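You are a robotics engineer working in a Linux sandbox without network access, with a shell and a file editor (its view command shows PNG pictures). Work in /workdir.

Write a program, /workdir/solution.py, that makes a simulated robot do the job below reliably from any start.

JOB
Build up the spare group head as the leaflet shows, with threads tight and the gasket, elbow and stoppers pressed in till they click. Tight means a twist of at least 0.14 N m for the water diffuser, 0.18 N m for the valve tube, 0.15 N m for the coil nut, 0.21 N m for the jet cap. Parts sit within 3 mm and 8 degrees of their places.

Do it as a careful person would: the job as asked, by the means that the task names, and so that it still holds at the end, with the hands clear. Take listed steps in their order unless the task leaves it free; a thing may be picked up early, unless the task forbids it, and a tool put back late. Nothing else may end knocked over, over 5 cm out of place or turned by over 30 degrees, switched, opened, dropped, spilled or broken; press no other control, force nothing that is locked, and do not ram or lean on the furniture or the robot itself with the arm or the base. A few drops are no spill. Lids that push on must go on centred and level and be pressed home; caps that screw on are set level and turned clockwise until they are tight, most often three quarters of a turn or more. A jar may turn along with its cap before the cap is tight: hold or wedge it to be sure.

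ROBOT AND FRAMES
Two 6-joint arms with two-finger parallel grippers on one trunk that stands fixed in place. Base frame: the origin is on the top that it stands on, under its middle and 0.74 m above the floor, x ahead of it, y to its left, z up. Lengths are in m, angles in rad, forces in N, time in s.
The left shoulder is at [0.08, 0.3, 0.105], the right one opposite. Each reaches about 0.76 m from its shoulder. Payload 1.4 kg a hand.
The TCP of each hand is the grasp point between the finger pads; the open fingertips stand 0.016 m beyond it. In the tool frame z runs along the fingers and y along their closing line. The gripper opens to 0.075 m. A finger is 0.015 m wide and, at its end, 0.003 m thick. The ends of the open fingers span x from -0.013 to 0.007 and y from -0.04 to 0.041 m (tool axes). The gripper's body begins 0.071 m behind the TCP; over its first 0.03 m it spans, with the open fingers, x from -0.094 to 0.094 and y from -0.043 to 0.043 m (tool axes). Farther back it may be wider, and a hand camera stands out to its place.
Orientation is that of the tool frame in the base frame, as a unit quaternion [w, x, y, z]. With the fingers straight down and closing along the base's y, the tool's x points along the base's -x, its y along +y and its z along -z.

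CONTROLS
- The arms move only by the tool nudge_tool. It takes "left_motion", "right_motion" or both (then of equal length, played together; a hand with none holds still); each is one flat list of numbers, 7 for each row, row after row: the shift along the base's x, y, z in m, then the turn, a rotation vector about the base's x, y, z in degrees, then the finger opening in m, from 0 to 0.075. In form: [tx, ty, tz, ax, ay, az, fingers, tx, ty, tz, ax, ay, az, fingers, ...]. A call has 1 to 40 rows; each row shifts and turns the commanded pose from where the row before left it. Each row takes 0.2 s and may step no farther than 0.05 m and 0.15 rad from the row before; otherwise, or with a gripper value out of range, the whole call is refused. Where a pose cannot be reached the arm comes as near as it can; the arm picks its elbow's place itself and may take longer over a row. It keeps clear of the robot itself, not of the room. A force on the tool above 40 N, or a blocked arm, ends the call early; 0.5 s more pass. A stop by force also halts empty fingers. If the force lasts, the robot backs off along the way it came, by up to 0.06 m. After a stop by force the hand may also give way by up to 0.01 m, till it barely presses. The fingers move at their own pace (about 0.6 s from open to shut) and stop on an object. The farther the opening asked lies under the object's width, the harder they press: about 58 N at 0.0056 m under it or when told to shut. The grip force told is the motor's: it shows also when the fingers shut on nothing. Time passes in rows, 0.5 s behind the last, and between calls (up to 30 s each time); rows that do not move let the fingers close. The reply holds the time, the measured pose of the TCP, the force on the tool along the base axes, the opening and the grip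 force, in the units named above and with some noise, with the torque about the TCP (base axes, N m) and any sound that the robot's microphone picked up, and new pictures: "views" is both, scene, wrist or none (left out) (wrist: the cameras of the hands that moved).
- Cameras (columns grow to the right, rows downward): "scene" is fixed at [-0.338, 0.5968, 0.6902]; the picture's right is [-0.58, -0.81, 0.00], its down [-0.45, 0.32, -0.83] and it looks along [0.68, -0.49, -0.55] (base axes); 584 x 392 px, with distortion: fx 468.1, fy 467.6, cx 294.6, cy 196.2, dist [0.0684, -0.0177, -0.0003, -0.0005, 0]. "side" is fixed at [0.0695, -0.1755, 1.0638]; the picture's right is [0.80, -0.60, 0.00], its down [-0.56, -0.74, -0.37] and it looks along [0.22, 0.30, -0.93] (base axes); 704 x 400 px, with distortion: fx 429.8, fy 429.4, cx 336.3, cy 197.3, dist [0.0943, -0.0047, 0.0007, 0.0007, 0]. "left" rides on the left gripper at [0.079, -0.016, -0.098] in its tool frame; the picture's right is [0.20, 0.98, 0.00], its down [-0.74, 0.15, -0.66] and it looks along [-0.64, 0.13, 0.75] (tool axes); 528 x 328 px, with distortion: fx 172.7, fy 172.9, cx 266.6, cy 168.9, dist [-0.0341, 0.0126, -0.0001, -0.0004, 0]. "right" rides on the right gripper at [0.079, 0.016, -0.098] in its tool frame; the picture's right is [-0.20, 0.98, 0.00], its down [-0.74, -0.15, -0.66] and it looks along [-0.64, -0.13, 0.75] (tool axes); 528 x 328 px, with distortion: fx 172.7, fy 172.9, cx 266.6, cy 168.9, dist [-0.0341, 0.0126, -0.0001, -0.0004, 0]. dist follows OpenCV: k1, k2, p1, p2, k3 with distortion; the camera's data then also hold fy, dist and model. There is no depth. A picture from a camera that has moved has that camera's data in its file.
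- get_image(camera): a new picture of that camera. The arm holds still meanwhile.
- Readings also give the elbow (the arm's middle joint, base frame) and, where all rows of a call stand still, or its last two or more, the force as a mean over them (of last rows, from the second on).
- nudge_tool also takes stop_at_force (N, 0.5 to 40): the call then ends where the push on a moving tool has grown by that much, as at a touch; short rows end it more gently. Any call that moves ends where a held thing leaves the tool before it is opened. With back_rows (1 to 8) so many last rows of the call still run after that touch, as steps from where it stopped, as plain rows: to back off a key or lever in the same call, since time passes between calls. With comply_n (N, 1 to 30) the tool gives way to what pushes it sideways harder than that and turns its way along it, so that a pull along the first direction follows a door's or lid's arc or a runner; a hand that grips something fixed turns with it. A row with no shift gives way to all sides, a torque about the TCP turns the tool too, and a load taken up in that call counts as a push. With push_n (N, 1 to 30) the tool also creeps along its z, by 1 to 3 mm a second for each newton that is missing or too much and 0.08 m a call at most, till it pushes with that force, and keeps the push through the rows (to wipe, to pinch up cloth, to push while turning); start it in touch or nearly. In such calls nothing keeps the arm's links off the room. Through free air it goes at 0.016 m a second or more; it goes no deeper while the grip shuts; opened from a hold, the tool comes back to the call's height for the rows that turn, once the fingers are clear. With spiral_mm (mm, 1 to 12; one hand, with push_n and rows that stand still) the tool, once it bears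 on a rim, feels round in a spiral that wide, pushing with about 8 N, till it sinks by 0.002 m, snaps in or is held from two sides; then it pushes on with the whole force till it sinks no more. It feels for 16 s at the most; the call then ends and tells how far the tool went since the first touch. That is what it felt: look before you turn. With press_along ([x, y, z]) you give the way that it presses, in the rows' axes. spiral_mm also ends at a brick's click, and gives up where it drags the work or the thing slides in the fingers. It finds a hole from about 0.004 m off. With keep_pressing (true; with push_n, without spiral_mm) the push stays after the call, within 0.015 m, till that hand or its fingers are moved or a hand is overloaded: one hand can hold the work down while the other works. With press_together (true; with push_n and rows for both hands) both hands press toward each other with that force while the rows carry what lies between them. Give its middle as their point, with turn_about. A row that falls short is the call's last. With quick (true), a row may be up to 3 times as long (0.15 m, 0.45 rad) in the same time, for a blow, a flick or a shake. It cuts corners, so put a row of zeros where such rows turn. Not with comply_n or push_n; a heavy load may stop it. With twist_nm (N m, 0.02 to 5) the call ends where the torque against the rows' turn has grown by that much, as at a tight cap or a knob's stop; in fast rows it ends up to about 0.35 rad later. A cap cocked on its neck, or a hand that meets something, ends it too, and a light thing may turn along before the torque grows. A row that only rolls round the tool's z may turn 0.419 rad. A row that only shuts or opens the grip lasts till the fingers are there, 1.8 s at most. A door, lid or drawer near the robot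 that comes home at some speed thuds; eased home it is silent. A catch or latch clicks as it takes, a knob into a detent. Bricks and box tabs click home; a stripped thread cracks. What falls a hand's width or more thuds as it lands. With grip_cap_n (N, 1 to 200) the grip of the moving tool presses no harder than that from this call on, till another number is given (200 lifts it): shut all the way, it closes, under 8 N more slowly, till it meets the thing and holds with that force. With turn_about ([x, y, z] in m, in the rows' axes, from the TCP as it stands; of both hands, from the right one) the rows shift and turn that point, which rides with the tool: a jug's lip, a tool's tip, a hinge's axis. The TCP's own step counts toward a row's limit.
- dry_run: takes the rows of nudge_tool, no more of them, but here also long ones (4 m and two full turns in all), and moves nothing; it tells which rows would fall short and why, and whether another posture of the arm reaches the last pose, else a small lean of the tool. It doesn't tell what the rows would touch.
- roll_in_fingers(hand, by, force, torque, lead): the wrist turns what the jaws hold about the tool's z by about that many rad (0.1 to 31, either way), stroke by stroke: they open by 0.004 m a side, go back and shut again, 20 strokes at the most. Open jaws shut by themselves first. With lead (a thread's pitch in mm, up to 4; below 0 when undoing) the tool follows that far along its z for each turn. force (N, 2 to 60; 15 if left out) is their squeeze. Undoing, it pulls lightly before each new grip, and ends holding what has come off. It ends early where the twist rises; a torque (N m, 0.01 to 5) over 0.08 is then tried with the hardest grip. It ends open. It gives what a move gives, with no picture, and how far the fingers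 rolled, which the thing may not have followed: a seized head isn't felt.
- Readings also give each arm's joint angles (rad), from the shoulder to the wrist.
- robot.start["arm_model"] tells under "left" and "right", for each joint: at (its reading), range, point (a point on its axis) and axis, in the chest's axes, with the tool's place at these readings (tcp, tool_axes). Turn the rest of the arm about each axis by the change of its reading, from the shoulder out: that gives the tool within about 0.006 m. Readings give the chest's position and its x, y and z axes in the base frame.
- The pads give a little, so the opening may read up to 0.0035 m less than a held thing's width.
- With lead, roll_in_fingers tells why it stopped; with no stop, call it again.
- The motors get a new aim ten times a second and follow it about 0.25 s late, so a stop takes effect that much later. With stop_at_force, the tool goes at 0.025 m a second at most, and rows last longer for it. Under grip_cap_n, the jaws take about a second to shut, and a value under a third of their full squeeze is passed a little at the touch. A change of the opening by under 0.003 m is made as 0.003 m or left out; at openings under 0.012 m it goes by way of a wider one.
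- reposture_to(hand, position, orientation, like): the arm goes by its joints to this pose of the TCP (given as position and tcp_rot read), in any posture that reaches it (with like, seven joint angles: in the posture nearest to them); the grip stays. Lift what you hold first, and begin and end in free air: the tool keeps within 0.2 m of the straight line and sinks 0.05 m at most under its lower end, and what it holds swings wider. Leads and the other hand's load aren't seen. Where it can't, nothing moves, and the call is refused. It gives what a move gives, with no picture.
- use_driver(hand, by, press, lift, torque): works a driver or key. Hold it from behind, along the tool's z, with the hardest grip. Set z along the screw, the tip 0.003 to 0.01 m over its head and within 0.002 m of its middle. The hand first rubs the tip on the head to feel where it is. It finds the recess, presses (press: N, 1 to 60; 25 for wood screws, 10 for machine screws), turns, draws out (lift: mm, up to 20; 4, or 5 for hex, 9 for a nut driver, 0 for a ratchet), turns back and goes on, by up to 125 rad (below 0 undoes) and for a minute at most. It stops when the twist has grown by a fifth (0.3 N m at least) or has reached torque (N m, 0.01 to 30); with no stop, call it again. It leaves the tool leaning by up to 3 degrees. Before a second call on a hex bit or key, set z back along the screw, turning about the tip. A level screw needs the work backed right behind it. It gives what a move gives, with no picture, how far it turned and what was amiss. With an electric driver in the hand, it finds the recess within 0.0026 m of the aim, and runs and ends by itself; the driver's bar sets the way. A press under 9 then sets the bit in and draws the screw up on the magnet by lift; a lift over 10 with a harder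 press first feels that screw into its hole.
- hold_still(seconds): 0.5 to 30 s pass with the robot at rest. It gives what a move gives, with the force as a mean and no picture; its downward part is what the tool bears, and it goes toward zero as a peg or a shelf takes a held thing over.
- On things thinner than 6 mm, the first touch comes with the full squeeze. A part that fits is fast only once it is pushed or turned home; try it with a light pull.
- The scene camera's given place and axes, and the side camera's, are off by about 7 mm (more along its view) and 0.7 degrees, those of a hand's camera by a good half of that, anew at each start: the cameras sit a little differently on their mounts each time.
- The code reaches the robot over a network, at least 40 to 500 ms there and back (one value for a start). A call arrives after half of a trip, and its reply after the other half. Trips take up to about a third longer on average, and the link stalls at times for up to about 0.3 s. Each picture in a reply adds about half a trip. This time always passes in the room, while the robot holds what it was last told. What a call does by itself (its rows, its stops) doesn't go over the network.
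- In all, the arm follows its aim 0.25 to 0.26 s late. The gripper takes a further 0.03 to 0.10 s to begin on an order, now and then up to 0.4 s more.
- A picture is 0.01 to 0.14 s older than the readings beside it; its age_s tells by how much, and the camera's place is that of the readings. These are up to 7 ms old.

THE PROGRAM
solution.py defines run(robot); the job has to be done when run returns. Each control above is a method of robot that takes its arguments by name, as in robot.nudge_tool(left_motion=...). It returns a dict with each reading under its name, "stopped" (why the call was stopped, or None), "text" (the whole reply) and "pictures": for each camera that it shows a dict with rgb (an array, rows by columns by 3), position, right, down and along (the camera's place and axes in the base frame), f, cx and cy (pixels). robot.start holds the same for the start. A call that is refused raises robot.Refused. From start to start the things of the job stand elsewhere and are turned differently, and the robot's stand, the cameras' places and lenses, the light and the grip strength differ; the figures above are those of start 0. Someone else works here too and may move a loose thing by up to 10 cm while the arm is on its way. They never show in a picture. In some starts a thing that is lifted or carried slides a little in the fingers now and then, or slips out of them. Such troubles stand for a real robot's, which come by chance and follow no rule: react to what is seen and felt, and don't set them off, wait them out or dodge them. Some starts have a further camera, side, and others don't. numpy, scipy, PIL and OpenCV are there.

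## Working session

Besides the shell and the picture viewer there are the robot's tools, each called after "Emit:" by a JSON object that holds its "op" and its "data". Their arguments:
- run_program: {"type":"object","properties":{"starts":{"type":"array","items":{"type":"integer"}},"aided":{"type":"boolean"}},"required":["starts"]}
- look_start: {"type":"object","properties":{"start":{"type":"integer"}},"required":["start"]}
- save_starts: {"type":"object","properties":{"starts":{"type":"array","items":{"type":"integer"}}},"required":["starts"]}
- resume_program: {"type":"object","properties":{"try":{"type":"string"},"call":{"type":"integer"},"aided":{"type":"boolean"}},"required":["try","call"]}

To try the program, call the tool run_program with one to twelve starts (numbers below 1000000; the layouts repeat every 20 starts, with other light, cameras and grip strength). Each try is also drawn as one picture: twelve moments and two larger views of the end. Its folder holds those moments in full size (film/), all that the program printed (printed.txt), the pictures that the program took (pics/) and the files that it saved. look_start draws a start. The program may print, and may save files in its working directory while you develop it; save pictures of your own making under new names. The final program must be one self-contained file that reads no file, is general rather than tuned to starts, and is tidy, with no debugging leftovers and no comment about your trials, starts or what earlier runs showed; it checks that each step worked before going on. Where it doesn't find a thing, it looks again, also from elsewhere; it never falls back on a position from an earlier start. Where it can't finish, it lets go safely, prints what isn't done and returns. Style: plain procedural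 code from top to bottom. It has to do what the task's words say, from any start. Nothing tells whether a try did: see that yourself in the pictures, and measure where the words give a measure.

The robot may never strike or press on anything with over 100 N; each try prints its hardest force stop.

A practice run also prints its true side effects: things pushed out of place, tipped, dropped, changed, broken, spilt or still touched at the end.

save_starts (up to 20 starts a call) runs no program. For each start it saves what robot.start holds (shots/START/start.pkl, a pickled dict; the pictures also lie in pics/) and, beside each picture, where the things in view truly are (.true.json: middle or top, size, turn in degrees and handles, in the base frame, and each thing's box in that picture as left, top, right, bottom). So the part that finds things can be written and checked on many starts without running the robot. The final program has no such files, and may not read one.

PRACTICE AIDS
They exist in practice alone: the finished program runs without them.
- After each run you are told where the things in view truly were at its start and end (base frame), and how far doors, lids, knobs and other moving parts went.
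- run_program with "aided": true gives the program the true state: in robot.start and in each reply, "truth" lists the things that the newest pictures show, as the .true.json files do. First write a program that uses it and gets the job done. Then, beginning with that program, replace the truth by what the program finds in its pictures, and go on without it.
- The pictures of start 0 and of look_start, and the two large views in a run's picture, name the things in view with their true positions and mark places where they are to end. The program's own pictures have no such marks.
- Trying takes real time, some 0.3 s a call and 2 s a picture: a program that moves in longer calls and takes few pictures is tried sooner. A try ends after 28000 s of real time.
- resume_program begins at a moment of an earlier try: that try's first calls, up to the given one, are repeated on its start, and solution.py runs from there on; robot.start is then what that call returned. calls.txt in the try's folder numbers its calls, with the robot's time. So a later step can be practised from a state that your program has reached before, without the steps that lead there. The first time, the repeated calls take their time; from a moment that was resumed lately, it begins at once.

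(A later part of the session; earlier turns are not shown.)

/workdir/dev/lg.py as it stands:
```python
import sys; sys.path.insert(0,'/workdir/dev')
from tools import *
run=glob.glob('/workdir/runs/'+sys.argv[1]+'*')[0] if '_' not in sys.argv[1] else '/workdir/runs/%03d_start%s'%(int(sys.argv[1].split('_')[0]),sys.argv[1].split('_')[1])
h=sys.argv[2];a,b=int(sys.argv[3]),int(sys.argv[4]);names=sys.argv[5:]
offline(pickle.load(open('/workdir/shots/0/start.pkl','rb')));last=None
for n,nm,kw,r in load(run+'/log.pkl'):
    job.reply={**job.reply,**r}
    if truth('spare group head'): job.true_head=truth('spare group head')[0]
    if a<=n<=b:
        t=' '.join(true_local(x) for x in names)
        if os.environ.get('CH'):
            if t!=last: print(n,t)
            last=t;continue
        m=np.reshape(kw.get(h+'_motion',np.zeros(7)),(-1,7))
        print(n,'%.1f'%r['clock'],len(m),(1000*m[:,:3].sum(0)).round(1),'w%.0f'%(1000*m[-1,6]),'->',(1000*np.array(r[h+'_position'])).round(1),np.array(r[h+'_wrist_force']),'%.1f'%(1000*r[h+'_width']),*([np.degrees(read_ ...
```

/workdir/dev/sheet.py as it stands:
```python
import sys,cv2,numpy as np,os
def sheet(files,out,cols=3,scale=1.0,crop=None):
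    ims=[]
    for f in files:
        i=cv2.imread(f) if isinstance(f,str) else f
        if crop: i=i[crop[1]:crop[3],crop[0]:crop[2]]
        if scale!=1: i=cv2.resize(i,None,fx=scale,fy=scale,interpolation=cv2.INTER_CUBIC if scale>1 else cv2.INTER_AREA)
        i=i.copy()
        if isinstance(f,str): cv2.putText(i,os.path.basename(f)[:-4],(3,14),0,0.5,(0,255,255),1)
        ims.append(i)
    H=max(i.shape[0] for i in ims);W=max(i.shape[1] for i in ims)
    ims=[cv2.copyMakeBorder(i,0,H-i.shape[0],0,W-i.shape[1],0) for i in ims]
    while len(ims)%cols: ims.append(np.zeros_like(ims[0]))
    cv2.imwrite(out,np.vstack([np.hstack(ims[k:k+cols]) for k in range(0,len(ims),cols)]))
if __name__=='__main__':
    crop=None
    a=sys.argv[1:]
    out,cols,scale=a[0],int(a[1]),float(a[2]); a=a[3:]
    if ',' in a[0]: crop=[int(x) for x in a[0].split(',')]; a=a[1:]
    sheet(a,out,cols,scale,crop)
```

```bash
cd /workdir; cat dev/src/f_survey.py dev/src/f_tracing.py
```

```text
# ---------------------------------------------------------------- finding the head and the trays

# Where the left hand looks from: x, y, z, heading, lean, opening. The right hand does the mirror image.
LOOKOUTS = [(300, 300, 140, 0, 0, 75), (270, 460, 150, 0, 0, 75), (250, 480, 150, 70, 0, 75), (245, 330, 140, 20, 0, 30),
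            (300, 360, 130, -85, 0, 75), (290, 170, 130, -100, 0, 75), (270, 140, 140, 0, 0, 75),
            (230, 100, 110, -40, 25, 30), (200, 100, 130, 20, 0, 75), (290, 260, 160, 40, 15, 75)]


def chroma(colours):
    """Green against red and blue against green, whatever the brightness."""
    return np.diff(np.log(colours + 8), axis=-1)


def map_points(z, every=2):
    rows, columns = np.mgrid[:CELLS[0]:every, :CELLS[1]:every]
    return np.dstack([CORNER[0] + CELL * columns, CORNER[1] + CELL * rows, z + 0 * rows])


def glimpse(view, points, farthest=520):
    """The picture's colours at these points, and how much each counts."""
    ahead = moved(inv(view.camera), points)
    spots = pixels(view, ahead)
    distance = norm(ahead, axis=-1)
    weight = nearest(view.free, spots) * (ahead[..., 2] > 0.4 * distance) * (distance < farthest) * (250 / distance) ** 3
    return sample(view.image, spots), weight


def learn_tint(hand, views):
    """Notes the table's colour, which is the greenest around, as this hand's camera shows it."""
    points = grid(np.arange(120, 380, 8), np.arange(-500, 500, 8), [0])
    tints = np.vstack([chroma(colours[weight > 0]) for colours, weight in (glimpse(view, points) for view in views)])
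    green = tints[:, 0] - tints[:, 1]
    hand.tint = np.median(tints[green > np.percentile(green, 70)], axis=0)
    for _ in range(3):
        hand.tint = np.median(tints[norm(tints - hand.tint, axis=1) < 0.06], axis=0)


def table_and_blue(view, points):
    """Whether the points look like the table, whether like the trays and the head's plate, and their weights."""
    colours, weight = glimpse(view, points)
    tint = chroma(colours) - view.hand.tint
    return norm(tint, axis=-1) < 0.075, (tint[..., 1] > 0.11) & (tint[..., 0] > -0.17), weight


def colour_maps(views):
    total = np.zeros((3, *map_points(0).shape[:2]), "f4")
    for view in views:
        table, blue, weight = table_and_blue(view, map_points(4))
        total += weight * np.array([table, blue, 1 + 0 * weight])
    return total[:2] / (total[2] + 0.05), total[2] / (total[2] + 0.05)


def best_rectangle(inside, around, halves, allowed):
    """The pose of the rectangle that is best filled by one map and framed by the other."""
    offsets = 2 * CELL * np.dstack(np.mgrid[-42:43, -42:43][::-1])
    best = -np.inf, None
    for yaw in range(-90, 90, 4):
        beyond = (np.abs(offsets @ at(yaw=yaw)[:2, :2]) - halves).max(2)
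        kernels = [mask / mask.sum() for mask in (beyond < 0, (beyond > 0) & (beyond < 20))]
        merit = allowed * (cv2.filter2D(inside, -1, kernels[0]) + cv2.filter2D(around, -1, kernels[1]) / 2)
        cell = np.unravel_index(merit.argmax(), merit.shape)
        best = max(best, (merit[cell], at(*map_points(0)[cell], yaw)), key=lambda choice: choice[0])
    return best[1]


def body_shape(body):
    return built() if body == "head" else TRAY


def in_sight(view, body):
    """How much of the body the picture shows, weighted by how near it is."""
    corners = body_shape(body)[0].corners
    points = grid(*np.linspace(corners.min(0), corners.max(0), 9).T, [10])
    return np.minimum(glimpse(view, moved(body_pose(body), points))[1], 1).mean()


def adjust(views, bodies, method, reaches):
    """Fits the calibration and the bodies' places to all the pictures at once."""
    belief, before = inv(job.doubt), job.state
    for reach in reaches:
        square, pull = belief.copy(), belief @ (before - job.state)
        for view in views:
            place_view(view)
            for body in bodies:
                if in_sight(view, body) > 0.05:
                    slopes, noise = body_doubt(view, body)
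                    more = method(view, body_shape(body), body_pose(body), reach)
                    share = slopes.T @ inv(more[0] @ noise + np.eye(6) * max(1, reach / 2) ** 2 * 4)
                    square, pull = square + share @ more[0] @ slopes, pull + share @ more[1]
        job.state = job.state + np.linalg.solve(square, pull)
    job.doubt = inv(square)
    for view in views:
        place_view(view)


def likeness(views, body, pose, method):
    """How well a body that is put at this pose can be laid on the three pictures that show it best."""
    total = 0
    put_body(body, pose, 10, 4)
    for view in sorted(views, key=lambda view: -in_sight(view, body))[:3]:
        slopes, noise = body_doubt(view, body)
        total += fit([view], body_shape(body), pose, slopes @ job.doubt @ slopes.T + noise, (25, 20, 12, 8, 5, 3), method=method).total
    return total


def find_bodies(views, bodies, radius):
    """Finds these bodies afresh, this far from where they were: roughly by colour, then exactly by their edges."""
    (table, blue), known = colour_maps(views)
    points, filled = map_points(0), known - table + blue / 2
    near = (points[..., 0] > 150) & (points[..., 0] < 420)
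    for body, side in (("left tray", 1), ("right tray", -1), ("head", 0)):
        if body in bodies:
            allowed = near & (side * points[..., 1] > 60 if side else np.abs(points[..., 1]) < 300)
            allowed &= norm(points - body_pose(body)[:3, 3], axis=2) < radius
            rough = best_rectangle(blue if side else filled, table, body_shape(body)[0].corners.max(0), allowed)
            ways = [rough, rough @ at(yaw=90)][:1 + abs(side)]
            put_body(body, max(ways, key=lambda pose: likeness(views, body, pose, by_colour)), 15, 6)
        filled[(np.abs(moved(inv(body_pose(body)), points)[..., :2]) < TRAY[0].corners.max(0)).all(2)] = 0
    adjust(views, bodies, by_colour, (30, 25, 20, 15, 10, 7, 5, 4, 3))
    if "head" in bodies:
        near = [view for view in views if in_sight(view, "head") > 0.15]
        ways = [sum(fit([view], built(), body_pose("head") @ at(yaw=yaw), spread(2, 2, 2, 0.5, 0.5, 0.5)).total
                    for view in near) for yaw in (0, 180)]
        job.state[BODIES["head"]][2] += np.pi * np.argmax(ways)
        adjust(near, ["head"], by_edges, (3, 2, 2))
    for view in views:
        place_view(view)


def within(body, points, grow=0):
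    half = body_shape(body)[0].corners.max(0)
    return (np.abs(moved(inv(body_pose(body)), points)[..., :2]) < half + grow).all(-1)


def map_ground(views):
    """Maps the furniture: whatever else covers the table, and the bench that begins behind its far edge."""
    points, votes = map_points(0, 1), 0
    for view in views:
        table, _, weight = table_and_blue(view, points)
        votes += table * np.minimum(weight, 0.5)
    table = cv2.morphologyEx((votes > 0.3).astype("u1"), cv2.MORPH_OPEN, round_kernel(10))
    _, labels, sizes, _ = cv2.connectedComponentsWithStats(table)
    table = labels == 1 + sizes[1:, cv2.CC_STAT_AREA].argmax()
    x, y = points[..., 0], points[..., 1]
    ends = [np.median((x * table).max(1)[np.abs(y[:, 0] - middle) < 150]) for middle in (-200, 200)]
    beyond = x - np.mean(ends) - y * (ends[1] - ends[0]) / 400
    covered = ~table & (beyond < 0) & (x > 130) & ~np.any([within(body, points, 8) for body in BODIES], axis=0)
    covered = cv2.dilate(cv2.morphologyEx(covered.astype("u1"), cv2.MORPH_OPEN, round_kernel(50)), round_kernel(10))
    inside = CELL * cv2.distanceTransform(covered, cv2.DIST_L2, 3)
    job.ground = np.maximum(covered * np.clip(38 + inside / 2, 48, 105), 400 * (beyond > 22)).astype("f4")
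    job.bare = (job.ground == 0) & (beyond < 0) & (x > 110)


def steady(view):
    """Shifts the picture's camera a little, so that the bodies in it lie exactly where they are known to be."""
    belief, tool, shift = inv(2 * JITTER), view.tool, np.zeros(6)
    bodies = [body for body in BODIES if in_sight(view, body) > 0.05]
    for reach in (5, 3, 2):
        square, pull = belief.copy(), -belief @ shift
        for body in bodies:
            across = -carry_twist(inv(body_pose(body)) @ view.tool)
            more = by_colour(view, body_shape(body), body_pose(body), reach)
            square, pull = square + across.T @ more[0] @ across / 2, pull + across.T @ more[1] / 2
        shift += np.linalg.solve(square, pull)
        view.tool = tool @ twist(shift)
        view.camera = view.tool @ view.mount


def best_views(views, place, most=5):
    points = place + grid([-12, 12], [-12, 12], [12])
    weights = [(glimpse(view, points)[1] * visible(view, points)).mean() for view in views]
    return [views[index] for index in np.argsort(weights)[::-1][:most] if weights[index] > 0.2]


# ---------------------------------------------------------------- finding the parts

MIDDLE = np.array([280, 0, 0])
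LIKELY, SURE = 0.36, 0.55


def height_of(name):
    return max(solid.high for solid in SHAPES[name] if solid.frame is None)


def girth_of(name):
    return max(solid.radius for solid in SHAPES[name])


def period_of(name):
    """After how many degrees a part looks the same again; nought if it is round."""
    return next(360 if how.keyed else how.turn for how in LEAFLET if how.name == name)


def support(points):
    """The height of what a part would stand on."""
    return np.select([within("head", points), within("left tray", points) | within("right tray", points)],
                     [HEAD[0].high, FLOOR], 0)


def hue(views, name, poses):
    """How well the colours fit the part's own in each pose, from nought to one."""
    solid, own = SHAPES[name][0], np.array(TINTS.get(name, PLAIN))
    radius = (solid.hole + solid.radius) / 2 if solid.hole else solid.radius * (0.75 if name == "valve tube" else 0.4)
    spots = circle(solid.middle, radius, solid.high - 1, 99)[::2, :3]
    points = spots @ np.swapaxes(poses[:, :3, :3], 1, 2) + poses[:, None, :3, 3]
    total, count = np.zeros(len(poses)), 1
    for view in views:
        colours, weight = glimpse(view, points)
        weight = weight * visible(view, points)
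        miss = norm(chroma(colours) - view.hand.tint - own, axis=-1) / (0.05 + 0.3 * norm(own - PLAIN))
        total, count = total + ((weight > 0) * np.exp(-miss ** 2 / 2)).sum(1), count + (weight > 0).sum(1)
    return total / count


def resting(name, tilt):
    """The pose of a part that is tipped by this angle and rests on a level top, with its middle over the origin."""
    pose = twist([0, 0, 0, 0, np.radians(tilt), 0]) @ at(z=-height_of(name) / 2)
    return raised(pose, -min(moved(pose, rim_points(solid))[:, 2].min() for solid in SHAPES[name]))


def on_its_side(name):
    return resting(name, 98 if name == "valve tube" else 90)


def ways_to_rest(name, tumbled):
    """The poses in which a part may rest on a level top at the origin."""
    ways = [at(yaw=yaw) for yaw in {0: [0], 60: [0, 30], 360: [0, 22, 45, 67]}[period_of(name)]]
    if tumbled:
        return ([at(yaw=yaw) @ on_its_side(name) for yaw in range(0, 360, 15)]
                + [way @ resting(name, 180) for way in ways if name in TOP_HEAVY])
    return ways + [at(z=PEG_TOP - FLOOR)] * (height_of(name) < 4)


def polish(views, name, pose, sigma=2):
    """Lays a part that rests at a known height on the pictures."""
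    shape, period, standing = SHAPES[name], period_of(name), abs(pose[2, 2]) > 0.7
    place, turned = at(*pose[:3, 3]), at(*-pose[:3, 3]) @ pose
    yaws = wrap(np.arange(0, period or 1, 7.5), period or 1) if standing else span(10, 5)
    for _ in range(2):
        tries = [place @ at(*shift) @ turned for shift in grid(span(1.5 * sigma, 1), span(1.5 * sigma, 1))]
        total, count = scores(views, shape, place @ turned, tries, 3)
        place = at(*tries[np.argmax(total / np.sqrt(count + 10))][:3, 3])
        if len(yaws) == 1:
            break
        tries = [at(yaw=yaw) @ turned for yaw in yaws]
        turned = max(tries, key=lambda turn: np.subtract(*scores(views, shape, place @ turn, [place @ turn], 3) * np.c_[1, 0.1].T))
        yaws = span(5, 5)
    level = carry_twist(inv(turned))
    doubt = level @ spread(sigma, sigma, 0.5, 0.3, 0.3, 5 if period or not standing else 0.01) @ level.T
    found = fit(views, shape, place @ turned, doubt, (2, 1.5, 1.5))
    found.merit = found.match + 0.35 * hue(views, name, found.pose[None])[0] - 0.15 / max(1, len(views)) ** 2
    return found


def either_way_up(views, name, pose):
    """Lays a part on the pictures; one that can stand on its head is tried both ways up."""
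    poses = [pose]
    if name in TOP_HEAVY and abs(pose[2, 2]) > 0.7:
        poses.append(pose @ resting(name, 180))
    return max((polish(views, name, one) for one in poses), key=lambda found: found.total / np.sqrt(found.count + 10))


def vacant(part, places):
    """Whether the other parts leave room for this one at these places."""
    free = np.ones(len(places), bool)
    for other in job.parts:
        if other is not part and other.pose is not None:
            apart = norm(places[:, :2] - middle_of(other)[:2], axis=1)
            free &= apart > girth_of(other.name) * 0.8 + girth_of(part.name) * 0.7
    return free


def free_places(part, middle, radius):
    """The places near the middle where the part may stand."""
    places = grid(span(radius, 3), span(radius, 3), [0]) + [*middle[:2], 0]
    places = places[nearest(job.bare, cells(places))]
    places[:, 2] = support(places)
    barred = within("head", places, -8)
    if part.handled:
        barred = hidden(built()[1:], np.array([0, 0, 1e5]), moved(inv(body_pose("head")), places), 3)
    return places[vacant(part, places) & ~barred]


def middle_of(part):
    return moved(part.pose, [0, 0, height_of(part.name) / 2])


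def sightings(views, part, places, tumbled=False, most=5):
    """The likeliest poses of the part among these places, the best first."""
    shape, rough = SHAPES[part.name], []
    tiles, labels = np.unique(places[:, :2] // 75, axis=0, return_inverse=True)
    for label in range(len(tiles)):
        own = places[labels.ravel() == label]
        near = best_views(views, own.mean(0), 4)
        for way in ways_to_rest(part.name, tumbled) if near else []:
            poses = np.tile(way, (len(own), 1, 1))
            poses[:, :3, 3] += own
            colour = hue(near, part.name, poses)
            poses, colour = poses[colour > 0.12], colour[colour > 0.12]
            if len(poses):
                total, count = scores(near, shape, at(*own.mean(0)) @ way, poses, max(3, girth_of(part.name) / 3))
                merit = total / (count + 10) + 0.2 * colour
                rough += [(merit[index], poses[index]) for index in np.argsort(-merit)[:12]]
    found = []
    for _, pose in sorted(rough, key=lambda choice: -choice[0]):
        if len(found) < most and all(norm(pose[:3, 3] - other.pose[:3, 3]) > 7 for other in found):
            found.append(either_way_up(best_views(views, pose[:3, 3]), part.name, pose))
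    return sorted(found, key=lambda one: -one.merit)


def candidates(views, part, middle, radius):
    """The likeliest poses of the part near the middle, upright or tumbled, the best first."""
    places = free_places(part, middle, radius)
    found = sightings(views, part, places)
    if height_of(part.name) > girth_of(part.name) * 1.3 and (part.handled or not found or found[0].merit < SURE):
        found += sightings(views, part, places, tumbled=True)
    return sorted(found, key=lambda one: -one.merit)


def find_parts(views, parts):
    """Shares out the sightings among these parts so that they agree best all told."""
    offers = [(found, row) for row, part in enumerate(parts) for found in candidates(views, part, MIDDLE, 700)]
    offers = sorted((offer for offer in offers if offer[0].merit > LIKELY), key=lambda offer: -offer[0].merit)
    places = np.array([moved(found.pose, [0, 0, height_of(parts[row].name) / 2])[:2] for found, row in offers])
    merits, chosen = np.zeros((len(parts), len(offers))), {}
    for place, (found, row) in zip(places[::-1], offers[::-1]):
        site = np.argmax(norm(places - place, axis=1) < 16)
        merits[row, site], chosen[row, site] = found.merit, found
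    for row, site in sorted(zip(*linear_sum_assignment(-merits)), key=lambda pair: -merits[pair]):
        if merits[row, site] and vacant(parts[row], chosen[row, site].pose[None, :3, 3])[0]:
            parts[row].pose = chosen[row, site].pose
            FOUND(parts[row], chosen[row, site])  #dev


def prepare(views):
    """Makes the pictures ready for finding parts in them."""
    for view in views:
        steady(view)
        view.blockers = [(built(), body_pose("head"))] + rims()
    return views


def survey():
    """Looks the table over with both hands, calibrates them, and finds the head, the trays and the parts."""
    views = [new_view(hand, job.reply) for hand in job.hands]
    for hand in job.hands:
        own = []
        for x, y, z, heading, lean, width in LOOKOUTS:
            own.append(look(hand, posture([x, hand.side * y, z], hand.side * heading, lean), width=width, pace=45))
        move(hand, parking(hand), pace=45)
        calibrate_mount(hand, own[:5])
        for view in own:
            aim_view(view)
        learn_tint(hand, own)
        views += own
    for view in views:
        aim_view(view)
    find_bodies(views, BODIES, 1000)
    map_ground(views)
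    prepare(views)
    for names in BY_SIZE:
        find_parts(views, [part for part in job.parts if part.name in names])


def look_around(places, turns=(-70, 0, 70)):
    """Pictures of these places from several sides, each by the nearest empty hand."""
    views = []
    for place, turn in itertools.product(places, turns):
        hand = min(job.hands, key=lambda hand: (hand.held is not None, norm(place[:2] - hand.base)))
        radial = bearing(place[:2] - hand.base)
        choices = grid(np.arange(170, 520, 25), span(30, 7.5), place[2] + np.array([80, 100, 125, 155]), [-15, 0, 15, 30])
        poses = np.array([posture(polar(hand, out, radial + swing, z, 0)[:3, 3], radial + turn, lean)
                          for out, swing, z, lean in choices])
        ahead = (inv(poses @ hand.camera) @ [*place, 1])[:, :3]
        cost = norm(ahead, axis=1) + 250 * norm(ahead / norm(ahead, axis=1)[:, None] - [0, -0.3, 0.954], axis=1)
        map_room(hand, least=50)
        cost[~(reach_margin(hand, poses) > 3) | (clearance(hand, poses, 75, 2) < 5)] = np.inf
        if np.isfinite(cost.min()) and way_to(hand, poses[cost.argmin()], 75):
            views.append(new_view(hand, travel(hand, poses[cost.argmin()], 75, rest=2, views="wrist")))
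    return views


def find_again(body):
    """Finds a body that has been moved, and takes along the parts that were on it."""
    before = body_pose(body)
    riders = [part for part in job.parts if part.pose is not None and within(body, middle_of(part))]
    find_bodies(look_around(before[:3, 3] + grid([0], [-70, 70], [30])), [body], 140)
    if body != "head":
        put_body(body, body_pose(body) @ at(yaw=180 * (before[:2, 0] @ body_pose(body)[:2, 0] < 0)), 1.5, 0.7)
    for part in riders:
        part.pose = body_pose(body) @ inv(before) @ part.pose
    note("  found again", body, (body_pose(body) - before)[:2, 3].round(), round(yaw_of(inv(before) @ body_pose(body))))  #dev


def search_views(places):
    """Looks round these places, and goes after any body that is not where it was."""
    views = look_around([np.array([*place[:2], 15]) for place in places])
    for body in BODIES:
        showing = [view for view in views if in_sight(view, body) > 0.25]
        if showing and all(observe(view, body) is None for view in showing):
            find_again(body)
    return prepare(views)


def look_for(part):
    """Searches for a part ever more widely from where it was last, and looks closely at whatever resembles it."""
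    part.pose, last, best = None, part.last, SimpleNamespace(merit=LIKELY, pose=None)
    ring = last + np.array([[0, 130, 0], [0, -130, 0], [-100, 0, 0]])
    everywhere = grid([250], [-480, -330, -170, 0, 170, 330, 480], [0])
    for places, radius in (([last], 125), (ring, 250), (everywhere, 1000)):
        for found in candidates(search_views(places), part, last, radius)[:3]:
            place = found.pose[:3, 3]
            if len(places) == 1 and norm((place - last)[:2]) < 5:
                found.merit += 0.12
            elif found.merit > 0.3 and (len(places) > 1 or norm((place - last)[:2]) > 45):
                found = max(candidates(search_views([place]), part, place, 25), key=lambda one: one.merit, default=best)
            note("  candidate", found.pose if found.pose is None else found.pose[:3, 3].round(), "%.2f" % found.merit, true_local(part.name))  #dev
            best = max(best, found, key=lambda one: one.merit)
            if best.merit > SURE:
                break
        if best.merit > SURE:
            break
    if best.pose is None:
        raise Trouble("the %s is nowhere to be seen" % part.name)
    part.pose, part.seen_closely = best.pose, True
    FOUND(part, best)  #dev


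def sight_head(view):
    """Returns the head's pose as this picture shows it."""
    shift = observe(view, "head")
    if shift is None:
        believed = body_pose("head")
        put_body("head", seek([view], built(), believed, span(18, 2), span(18, 2), span(9, 1.5), spacing=6), 2, 1)
        shift = observe(view, "head")
        if shift is None:
            put_body("head", believed, 2, 1)
            job.head_lost = True
            raise Trouble("the head is not where it was")
    return shift @ body_pose("head")
```

```bash
cd /workdir; cat dev/tools.py; cat dev/ed.py; cat dev/s.sh; cat dev/build.py; nproc; ls runs | tail -15
```

```text
import sys,os,pickle,json,glob,copy
sys.path.insert(0,'/workdir/dev')
import build
for _f in sorted(glob.glob('/workdir/dev/src/*.py')): exec(compile(open(_f).read(),_f,'exec'),globals())
from sheet import sheet
np.set_printoptions(precision=2,suppress=True,linewidth=170)
def load(fn):
    out=[];f=open(fn,'rb')
    while True:
        try: out.append(pickle.load(f))
        except EOFError: return out
def offline(start):
    start_job(SimpleNamespace(start=start));del job.robot;job.left,job.right=job.hands
def view_of(r,h):
    job.reply={**job.reply,**r};return new_view(getattr(job,h),r)
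def draw(view,items,scale=3,crop=None,rot=True,label=''):
    im=np.clip(view.image[...,::-1],0,255).astype('u1');x0=y0=0
    if crop is not None:
        x0,y0,x1,y1=[int(v) for v in crop];x0,y0=int(np.clip(x0,-300,528)),int(np.clip(y0,-300,328));x1,y1=x0+int(crop[2]-crop[0]),y0+int(crop[3]-crop[1])
        im=cv2.copyMakeBorder(im,400,400,400,400,0)[y0+400:y1+400,x0+400:x1+400]
    im=cv2.resize(im,None,fx=scale,fy=scale,interpolation=cv2.INTER_CUBIC)
    for k,it in enumerate(items):
        if isinstance(it,tuple):
            uv=project(view,moved(it[1],outline(view,it[0],it[1],2.5)[:,:3]));uv=uv[nearest(view.free,uv)]
        else: uv=it
        for u in uv:
            if np.abs(u).max()<2500: cv2.circle(im,tuple((((u-[x0,y0]+.5)*scale-.5)*16).astype(int)),12,[(255,0,255),(0,0,255),(0,255,255),(255,255,0)][k%4],-1,cv2.LINE_AA,4)
    if rot: im=cv2.rotate(im,cv2.ROTATE_180)
    if label: cv2.putText(im,label,(2,12),0,.45,(0,255,255),1)
    return im
def around(view,items,point,half=30,size=240,label=''):
    u=project(view,np.array(point,float));return draw(view,items,size/(2*half),(u[0]-half,u[1]-half,u[0]+half,u[1]+half),label=label)
class Logged:
    """Passes calls to the robot and keeps them in log.pkl."""
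    def __init__(s,robot,first=0): s.r=robot;s.n=first;s.Refused=robot.Refused;s.start=robot.start;s.put('start',{},robot.start)
    def put(s,name,kw,r):
        r={**r,'pictures':{k:v for k,v in r.get('pictures',{}).items() if name!='start' or k in('left','right')}}
        with open('log.pkl','ab') as f: pickle.dump((s.n,name,kw,r),f)
    def __getattr__(s,name):
        def call(**kw):
            snap(s.n);r=getattr(s.r,name)(**kw);s.n+=1;s.put(name,kw,r)
            t=extra_text(r);job.truths=(getattr(job,'truths',[])+[r['truth']])[-1:] if r.get('truth') else getattr(job,'truths',[])
            if t: note(f'  #{s.n} {name}:',t)
            return r
        return call
def extra_text(r): return ' | '.join(l for l in r['text'].split('\n') if not l.startswith(('clock','left_','right_','chest','left joints','right joints','truth','stops so far')))
def note(*a):
    if not hasattr(job,'robot'): return print(*a)
    with open('notes.txt','a') as f: print(*a,file=f)
def checkpoint(name):
    d={k:v for k,v in vars(job).items() if k not in('robot','views')};d['reply']={k:v for k,v in job.reply.items() if k!='pictures'}
    pickle.dump((job.robot.n,d),open(f'cp_{name}.pkl','wb'));note('CHECKPOINT',name,'call',job.robot.n)
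def restore(robot,path):
    n,d=pickle.load(open('/workdir/runs/'+path,'rb'));vars(job).update(d);job.robot=Logged(robot,n);job.reply={**job.reply,**robot.start}
def truth(name,r=None):
    t=(r or job.reply).get('truth');t=t.get('things',t) if isinstance(t,dict) else t
    return [x for x in t or [] if x['name']==name]
def show(hand,tag=''):
    W=where(hand);e=untwist(read_pose(hand)@inv(hand.aim))[3:]
    note(f'#{job.robot.n}',tag,hand.name[0],W[:3,3].round(1),'lag',(read_pose(hand)[:3,3]-hand.aim[:3,3]).round(1),np.degrees(e).round(1),'F',force(hand),'M',job.reply[hand.name+'_wrist_torque'],'w',round(opening(hand),1),job.reply[hand.name+'_grasp_force'])
def save(im,name): cv2.imwrite(name+'.png',im)
DBG=[]
def DEBUG(view,part,found,tag):
    t=truth(part.name);P=found.pose;c=moved(P,[0,0,max(s.high for s in SHAPES[part.name])/2])
    if t: t=min(t,key=lambda t:norm(1000*np.array(t['centre'])-c))
    note(f'  {tag} m{found.match:.2f} n{found.count:.0f}',*(['err',(c-1000*np.array(t['centre'])).round(1),'yaw %.0f tilt %.1f/%d'%(wrap(yaw_of(P)-t['yaw']),tilt_of(P),t['tilt'])] if t else []))
    half=max(s.radius for s in SHAPES[part.name])*1.5+18
    DBG.append(around(view,[(SHAPES[part.name],P)],c,half,260,f'{job.robot.n} {tag} {found.match:.2f}'))
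def true_local(name,r=None):
    if not truth(name,r): return ''
    H=truth('spare group head',r) or [job.true_head];job.true_head=H=H[0];H=at(1000*H['centre'][0],1000*H['centre'][1],0,H['yaw'])
    return ' '.join('<%.1f %.1f z%d-%d y%d t%d>'%(*moved(inv(H),1000*np.array(t['centre']))[:2],*np.round(1000*np.array(t['foot_top_z'])),round(wrap(t['yaw']-yaw_of(H))),t['tilt']) for t in truth(name,r))
def true_parts(things):
    out=[]
    for t in things:
        if t['name'] in SHAPES:
            P=at(1000*t['centre'][0],1000*t['centre'][1],1000*t['foot_top_z'][0],t['yaw'])
            P=P@at(y={'solenoid coil':5,'drain elbow':-6.5}.get(t['name'],0));out.append(SimpleNamespace(name=t['name'],pose=P))
    return out
def part_named(name,k=0): return [p for p in job.parts if p.name==name][k]

def snap(n):
    d={k:v for k,v in vars(job).items() if k not in('robot','views','heights','ground','bare','truths')};d['reply']={k:v for k,v in job.reply.items() if k!='pictures'}
    with open('snaps.pkl','ab') as f: pickle.dump((n,d),f)
    if hasattr(job,'bare') and not os.path.exists('ground.pkl'): pickle.dump((job.ground,job.bare),open('ground.pkl','wb'))
def survey_log(k):
    """Start, views and true things of a logged survey."""
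    log=load((glob.glob('/workdir/runs/03[12]_start%d/log.pkl'%k))[0]);start=log[0][3];offline(start);views=[];T={}
    for n,nm,kw,r in log:
        job.reply={**job.reply,**r}
        for h in('left','right'):
            if h in r['pictures']: views.append(new_view(getattr(job,h),r))
        t=r.get('truth') or [];t=t.get('things',t) if isinstance(t,dict) else t
        for x in t: T[x['name'],tuple(np.round(x['centre'],2))]=x
    return views,list(T.values())
def VERBOSE(*a): pass
def true_head(T):
    H=[t for t in T if t['name']=='spare group head'][0];return at(1000*H['centre'][0],1000*H['centre'][1],0,H['yaw'])
def calibrated(k):
    views,T=survey_log(k);job.state,job.doubt,job.left.tint,job.right.tint=pickle.load(open(f'/tmp/cal/{k}.pkl','rb'))
    for v in views: aim_view(v)
    return views,T
def local_truth(views,T):
    """True parts, moved into the estimated world by a shift per tray that fits best."""
    parts=true_parts(T);G=body_pose('head')@inv(true_head(T))
    for side in(1,-1):
        own=[p for p in parts if side*(p.pose[1,3]-body_pose('head')[1,3])>0];sh=grid(span(20,1.5),span(20,1.5));tot=0
        for p in own:
            p.pose=G@p.pose
            if p.name in('water diffuser','valve seal','blue gasket','coil nut','coil washer','copper ring'):
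                tot=tot+scores(best_views(views,p.pose[:3,3]),SHAPES[p.name],p.pose,[at(*s)@p.pose for s in sh],4)[0]
        for p in own: p.pose=at(*sh[tot.argmax()])@p.pose
    return parts

def FOUND(part,found):
    if hasattr(job,'robot'): note('  found',part.name,middle_of(part).round(),'tilt %.0f merit %.2f'%(tilt_of(part.pose),found.merit))
def OBSERVED(view,body,found,change,chi):
    note('   obs',body,'m%.2f n%d'%(found.match,found.count),np.r_[change[:3],np.degrees(change[3:])].round(1),'chi %.0f'%chi)
import time,traceback
def STEP(p): job.current=p;note('STEP',p.name,job.robot.n,'clock',job.reply['clock'],time.strftime('%H:%M:%S'))
def DONE(p): note('DONE',p.name,true_local(p.name));flush(8,p.name)
def flush(cols=8,name='end'):
    snap(job.robot.n)
    if DBG: sheet(DBG,'dbg_%03d_%s.png'%(job.robot.n,name.replace(' ','_')),min(cols,len(DBG)))
    DBG.clear()
def my_start(): return int(os.getcwd().split('start')[-1])
def dev_run(robot):
    try: run(Logged(robot))
    except Exception: note('FAILED',traceback.format_exc()[-1200:]);raise
    finally: flush();note('END',job.robot.n,job.reply['clock'],[p.name for p in job.parts])
def resume(robot,run,n):
    """State just before call n+1 of that run (e.g. '034_start3')."""
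    run='/workdir/runs/'+run;d=dict(load(run+'/snaps.pkl'))[n];vars(job).update(d)
    job.ground,job.bare=pickle.load(open(run+'/ground.pkl','rb'));job.left,job.right=job.hands
    for p in job.parts: p.how=min([h for h in LEAFLET if h.name==p.name],key=lambda h:abs(h.seat[1,3]-p.how.seat[1,3]))
    for p in job.parts: p.askew=getattr(p,'askew',False);p.misses=getattr(p,'misses',0)
    for s in job.added: s.frame=getattr(s,'frame',None)
    for h in job.hands: h.balked=getattr(h,"balked",[]);h.limits[2]=ELBOW_RANGE
    for h in job.hands: h.aim,h.width=vars(h).pop('last_aim',h.aim),vars(h).pop('last_width',h.width)
    if robot: job.robot=Logged(robot,n);job.reply={**job.reply,**robot.start}
def dev_resume(robot,run,n,count=99):
    resume(robot,run,n)
    try:
        for p in list(job.parts)[:count]: STEP(p);fit_part(p);DONE(p)
        finish()
    except Exception: note('FAILED',traceback.format_exc()[-1200:])
    finally: flush();note('END',job.robot.n,job.reply['clock'],[p.name for p in job.parts])
_LOGS={}
def view_at(run,n,hand=None):
    """The picture of call n with the job's state just after it."""
    d='/workdir/runs/'+run
    if run not in _LOGS: _LOGS.clear();_LOGS[run]=({e[0]:e[3] for e in load(d+'/log.pkl')},dict(load(d+'/snaps.pkl')))
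    log,snaps=_LOGS[run];vars(job).update(snaps[n]);job.left,job.right=job.hands;job.reply={**job.reply,**log[n]}
    for s in job.added: s.frame=getattr(s,'frame',None)
    return new_view(getattr(job,hand or list(log[n]['pictures'])[0]),log[n])
def surveyed(k):
    """The survey's views and job state of layout k, as t29 left them."""
    views,T=survey_log(k);d=pickle.load(open(f'/tmp/cal/j{k}.pkl','rb'));hands=job.hands
    for h,g in zip(hands,d['hands']): h.tint=g.tint
    for key in('state','doubt','ground','bare'): setattr(job,key,d[key])
    for p,q in zip(job.parts,d['parts']): p.pose=q.pose
    for v in views: aim_view(v)
    return prepare(views),T
def run_survey(run):
    """The survey's prepared views of that run, with the job's state just after the survey."""
    log=load('/workdir/runs/'+run+'/log.pkl');n=int([l for l in open('/workdir/runs/'+run+'/notes.txt') if l.startswith('STEP')][0].split()[3])
    resume(None,run,n);views=[];T={}
    for k,nm,kw,r in log[:n+1]:
        job.reply={**job.reply,**r};views+=[new_view(getattr(job,h),r) for h in('left','right') if h in r['pictures']]
        t=r.get('truth') or [];t=t.get('things',t) if isinstance(t,dict) else t
        for x in t: T[x['name'],tuple(np.round(x['centre'],2))]=x
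    return prepare(views),list(T.values())
def strip(rows,fn='/tmp/z.png',size=240): cv2.imwrite(fn,np.vstack([np.hstack([cv2.resize(i,(size,size)) for i in r]+[np.zeros((size,size,3),'u1')]*(max(map(len,rows))-len(r))) for r in rows]))
def sub(p,*pairs):
    p='/workdir/dev/src/'+p;s=open(p).read()
    for a,b in zip(pairs[::2],pairs[1::2]):
        assert s.count(a)==1,(p,a,s.count(a));s=s.replace(a,b)
    open(p,'w').write(s)
def func(p,name,text):
    """Replaces a top-level function."""
    import re
    p='/workdir/dev/src/'+p;s=open(p).read();m=re.search(r'^def %s\(.*?(?=\n\n\n|\n*\Z)'%name,s,re.S|re.M);assert m,name
    open(p,'w').write(s[:m.start()]+text.strip('\n')+s[m.end():])
#!/bin/bash
# short notes of runs: dev/s.sh 033 [starts]
r=$1; shift; cd /workdir/runs
for d in $(if [ $# = 0 ]; then ls -d ${r}_*; else for k in "$@"; do echo ${r}_start$k; done; fi); do echo "== $d"; grep -E "^(STEP|TROUBLE|FAILED|DONE|  tight after| plan|[A-Za-z.]*(Error|Trouble|Refused))|heard|left the tool" $d/notes.txt | cut -c1-${W:-150}; done
import glob,os,sys,re
d=os.path.dirname(os.path.abspath(__file__))
def source(): return ''.join(open(f).read() for f in sorted(glob.glob(d+'/src/*.py')))
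def final():
    s=''.join(l for l in source().splitlines(True) if not l.rstrip().endswith('#dev'))
    s=re.sub(r'\n+(# -{20,})',r'\n\n\n\1',s)
    return s.rstrip('\n')+'\n'
if __name__=='__main__':
    s=final();compile(s,'solution.py','exec');open(sys.argv[1] if len(sys.argv)>1 else d+'/sol.py','w').write(s);print(s.count('\n'),'lines')
2
046_start35
046_start36
046_start37
046_start38
046_start39
046_start43
047_start0
048_start41
049_start36
049_start37
049_start39
049_start42
049_start43
049_start45
049_start49
```

```bash
cd /workdir; cp -r dev/src dev/src_old8; awk "/STEP flow jet/{f=1;print;next} /^STEP/{f=0} f" runs/049_start39/notes.txt | cut -c1-200; J=1 python dev/lg.py 049_39 right 168 190 "flow jet" 2>&1 | cut -c1-220
```

```text
STEP flow jet 150 clock 315.1 21:05:17
 plan 150 right cost 31.9 lean 65 direct
   obs right tray m0.77 n105 [-1.8  0.5  0.7  0.2  0.   0.4] chi 2
  pick m0.28 n76 err [-15.4  -3.9  -0.4] yaw -96 tilt 90.0/90
  low 156 [ 0.6  0.1 20.9] lag 0.9 [ 0.  -0.7 -0.2] <-194.7 306.5 z3-20 y25 t90>
  low 157 [ 0.3 -0.2 16. ] lag -0.2 [ 0.5 -0.5  0.9] <-194.7 306.5 z3-20 y25 t90>
  low 158 [ 0.9  0.2 13. ] lag 0.9 [0.  0.  2.1] <-194.7 306.5 z3-20 y25 t90>
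  low 159 [ 1.  -0.2 12.6] lag 4.5 [-0.1  1.   4.1] <-194.7 306.5 z4-20 y25 t90>
  low 160 [ 1.2 -0.7 12.6] lag 8.5 [0.8 2.8 6. ] <-195.2 307.4 z4-20 y25 t90>
  feel m0.27 n96 err [-15.4  -5.    1.9] yaw -94 tilt 90.0/90
  low 165 [ 0.2  1.3 15.1] lag 2.1 [-0.4  0.3 -0.3] <-195.4 309.6 z4-20 y25 t90>
  low 166 [-0.5  1.  10.7] lag 1.6 [-1.6 -0.4  2.6] <-195.4 309.6 z4-20 y25 t90>
  low 167 [ 0.  -0.4 10.4] lag 5.3 [-0.2  1.   5.8] <-195.4 309.6 z4-20 y25 t90>
  low 168 [-0.2 -1.5  9.8] lag 8.6 [-0.9  2.4  7. ] <-196.4 311.3 z4-20 y25 t90>
  feel m0.27 n96 err [-15.1  -4.2   1.7] yaw -93 tilt 90.0/90
  gripped 170 10.2 39.7 [-2.  -5.8  0.3]
  low m-0.04 n61 err [-15.7  -1.9   1.6] yaw -92 tilt 90.0/90
  shut [-3.5 -0. ]:0.28 m-0.07 n61 err [-15.4  -1.1   2.2] yaw -92 tilt 90.0/90
  held [0. 0.]:0.28 m0.28 n67 err [-15.9  -4.5   2.2] yaw -92 tilt 90.0/90
  held [-1.5 -0. ]:0.14 m0.13 n67 err [-8.4 -6.9  3.9] yaw -123 tilt 0.6/1
   obs head m0.35 n692 [-3.9  6.9  3.5  0.1 -0.2 -0.5] chi 30
  held [1.5 0. ]:0.14 m0.13 n67 err [-7.5 -1.2  1. ] yaw -123 tilt 0.7/2
   obs head m0.41 n686 [-2.2  2.6  1.6  0.5 -0.1 -0.4] chi 12
  over 178 <63.8 -1.3 z60-82 y51 t1>
  low 179 [-0.3 -0.2  0.5] lag 2.5 [ 0.  -0.8 -0.1] <63.6 0.9 z58-80 y51 t1>
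  low 180 [ 0.9  0.4 16.6] lag 2.2 [-0.7  1.   0.7] <63.3 -0.5 z54-76 y51 t1>
  low 181 [ 0.4 -0.4 12.1] lag 1.7 [ 0.1 -0.2  0.3] <63.6 0.9 z50-72 y51 t1>
  low 182 [-0.5  0.7  8.9] lag 2.5 [ 0.   0.7 -0.1] <64.1 0.0 z46-69 y52 t2>
  low 183 [0.5 0.7 4.6] lag 2.2 [ 0.4 -0.7  0.6] <64.1 0.0 z42-65 y52 t2>
  low 184 [0.1 0.3 2.4] lag 4.0 [ 0.4 -0.2  0.5] <64.1 0.0 z40-62 y51 t1>
  low 185 [0.3 1.4 2.1] lag 6.3 [ 0.2 -0.8  1.1] <63.8 -1.3 z40-62 y51 t1>
  held up 185 [ 0.3  1.4 -0.9] lag 6.3 <63.8 -1.3 z40-62 y51 t1>
  open 187 <63.8 -1.3 z40-62 y52 t0>
   obs head m0.42 n827 [-3.4  3.1  2.   0.3  0.1  0.4] chi 25
  hue [0.64]
  insp 1 m0.26 n0 err [-7.4  2.5  1. ] yaw -123 tilt 0.0/2
  inspect [-0.1   0.04  0.22  0.26  0.13  0.04  0.09  0.01 -0.03  0.12  0.02 -0.07 -0.14 -0.1 ] <64.1 -1.1 z40-63 y51 t2>
DONE flow jet <64.1 -1.1 z40-63 y51 t2>
168 345.6 2 [ 0.2  0.5 -4. ] w22 -> [ 230.5 -258.5   21.1] [-0.9  2.4  7. ] 22.6 [ 40.   5. 133.  58. 108. -39.] <-196.4 311.3 z4-20 y25 t90> 
169 346.8 2 [0. 0. 0.] w22 -> [ 230.6 -258.5   21.1] [0.3 2.4 7.3] 22.6 [ 40.   5. 133.  58. 108. -39.] <-196.4 311.3 z4-20 y25 t90> 
170 349.9 8 [0. 0. 0.] w0 -> [ 229.2 -260.9   21.1] [-0.5  0.4  3.8] 10.2 [ 39.   5. 133.  59. 108. -39.] <-197.4 313.0 z4-20 y23 t90> 
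171 352.2 7 [-2.2 -1.6 40.9] w0 -> [ 228.9 -259.5   53. ] [-1.2  0.1 -1. ] 10.2 [ 40.   1. 129.  67. 108. -39.] <-196.9 312.2 z35-51 y23 t90> 
172 358.3 24 [-74.7 387.   62.5] w0 -> [155.1 127.3 115. ] [ 0.5 -0.9  0.4] 10.2 [ 77.  -2. 134. -19.  88.  -1.] <66.9 -6.5 z67-89 y52 t2> 
173 359.7 3 [-0.9  0.2  0.5] w0 -> [154.5 128.5 117.4] [-0.6  0.6  0. ] 10.2 [ 77.  -2. 134. -20.  89.  -1.] <68.8 -7.7 z69-92 y52 t1> 
174 361.7 4 [ -0.   -8.7 -11.2] w0 -> [153.7 120.1 104.5] [-0.3  0.7 -0.1] 10.2 [ 77.  -2. 137. -22.  89.  -1.] <65.9 1.1 z56-79 y51 t2> 
175 363.2 1 [ 1.9 -1.   0.7] w0 -> [155.  118.3 105.4] [0.9 0.6 0.3] 10.2 [ 77.  -3. 137. -22.  89.  -1.] <64.5 1.4 z57-79 y51 t1> 
176 364.1 1 [ 0.6  0.8 -0.2] w0 -> [155.3 118.3 105. ] [-0.1  0.5  0.2] 10.2 [ 77.  -3. 137. -22.  89.  -1.] <64.0 2.3 z57-79 y51 t1> 
177 365.1 1 [0.3 0.8 0.2] w0 -> [155.  118.5 105. ] [ 0.3  0.  -0.7] 10.2 [ 77.  -3. 137. -22.  89.  -1.] <63.1 1.8 z57-79 y51 t2> 
178 366.1 1 [0.6 0.6 0.2] w0 -> [155.9 120.2 107.3] [-0.2  0.9 -0.1] 10.2 [ 77.  -2. 137. -23.  89.  -1.] <63.8 -1.3 z60-82 y51 t1> 
179 367.0 1 [-0.3 -1.1 -2. ] w0 -> [155.3 118.9 105.7] [ 0.  -0.8 -0.1] 10.2 [ 77.  -2. 137. -22.  89.  -1.] <63.6 0.9 z58-80 y51 t1> 
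180 368.2 2 [ 0.4  0.3 -4. ] w0 -> [156.5 119.5 101.9] [-0.7  1.   0.7] 10.2 [ 77.  -2. 138. -23.  89.  -1.] <63.3 -0.5 z54-76 y51 t1> 
181 369.4 2 [-0.8 -0.3 -4. ] w0 -> [156.1 118.8  97.4] [ 0.1 -0.2  0.3] 10.2 [ 77.  -1. 138. -24.  89.  -1.] <63.6 0.9 z50-72 y51 t1> 
182 370.7 2 [-0.4  0.4 -4. ] w0 -> [155.1 119.9  94.2] [ 0.   0.7 -0.1] 10.2 [ 77.  -1. 139. -25.  88.  -1.] <64.1 0.0 z46-69 y52 t2> 
183 371.9 2 [ 0.6 -0.7 -4. ] w0 -> [156.2 119.9  89.9] [ 0.4 -0.7  0.6] 10.2 [ 77.   0. 139. -26.  88.  -1.] <64.1 0.0 z42-65 y52 t2> 
184 373.1 2 [-0.5 -0.7 -4. ] w0 -> [155.7 119.5  87.7] [ 0.4 -0.2  0.5] 10.2 [ 77.   0. 140. -28.  89.  -1.] <64.1 0.0 z40-62 y51 t1> 
185 374.0 1 [-0.  -0.3 -2.4] w0 -> [155.9 120.5  87.6] [ 0.2 -0.8  1.1] 10.2 [ 77.   1. 140. -28.  89.  -1.] <63.8 -1.3 z40-62 y51 t1> 
186 375.2 2 [1.5 3.5 6.2] w0 -> [156.4 120.2  87.5] [-0.5 -1.6 -1. ] 10.2 [ 76.   1. 140. -29.  88.  -1.] <63.8 -1.3 z40-62 y51 t1> 
187 381.4 3 [0. 0. 0.] w18 -> [156.3 120.2  87.7] [-1.1 -1.7  0.8] 11.5 [ 76.   1. 140. -29.  88.  -1.] <63.8 -1.3 z40-62 y52 t0> 
188 383.1 5 [ 0.3 -0.5 29.9] w18 -> [156.  118.9  89.5] [  3.7  13.2 -12.1] 11.5 [ 76.  -0. 137. -22.  88.  -1.] <64.1 -1.1 z40-63 y51 t2> 
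189 389.0 18 [ 127.6 -332.8  -31. ] w28 -> [ 283.8 -211.2   85.9] [0.1 0.3 0. ] 27.3 [ 20. -12. 124.  52.  88.   0.] <64.0 1.2 z40-62 y52 t0> 
190 390.6 4 [ -0.2  -2.7 -13.5] w28 -> [ 286.1 -213.7   75.5] [-0.7 -0.2  0.6] 27.3 [ 21. -10. 124.  51.  91.   1.] <64.0 1.2 z40-62 y52 t0> 
```

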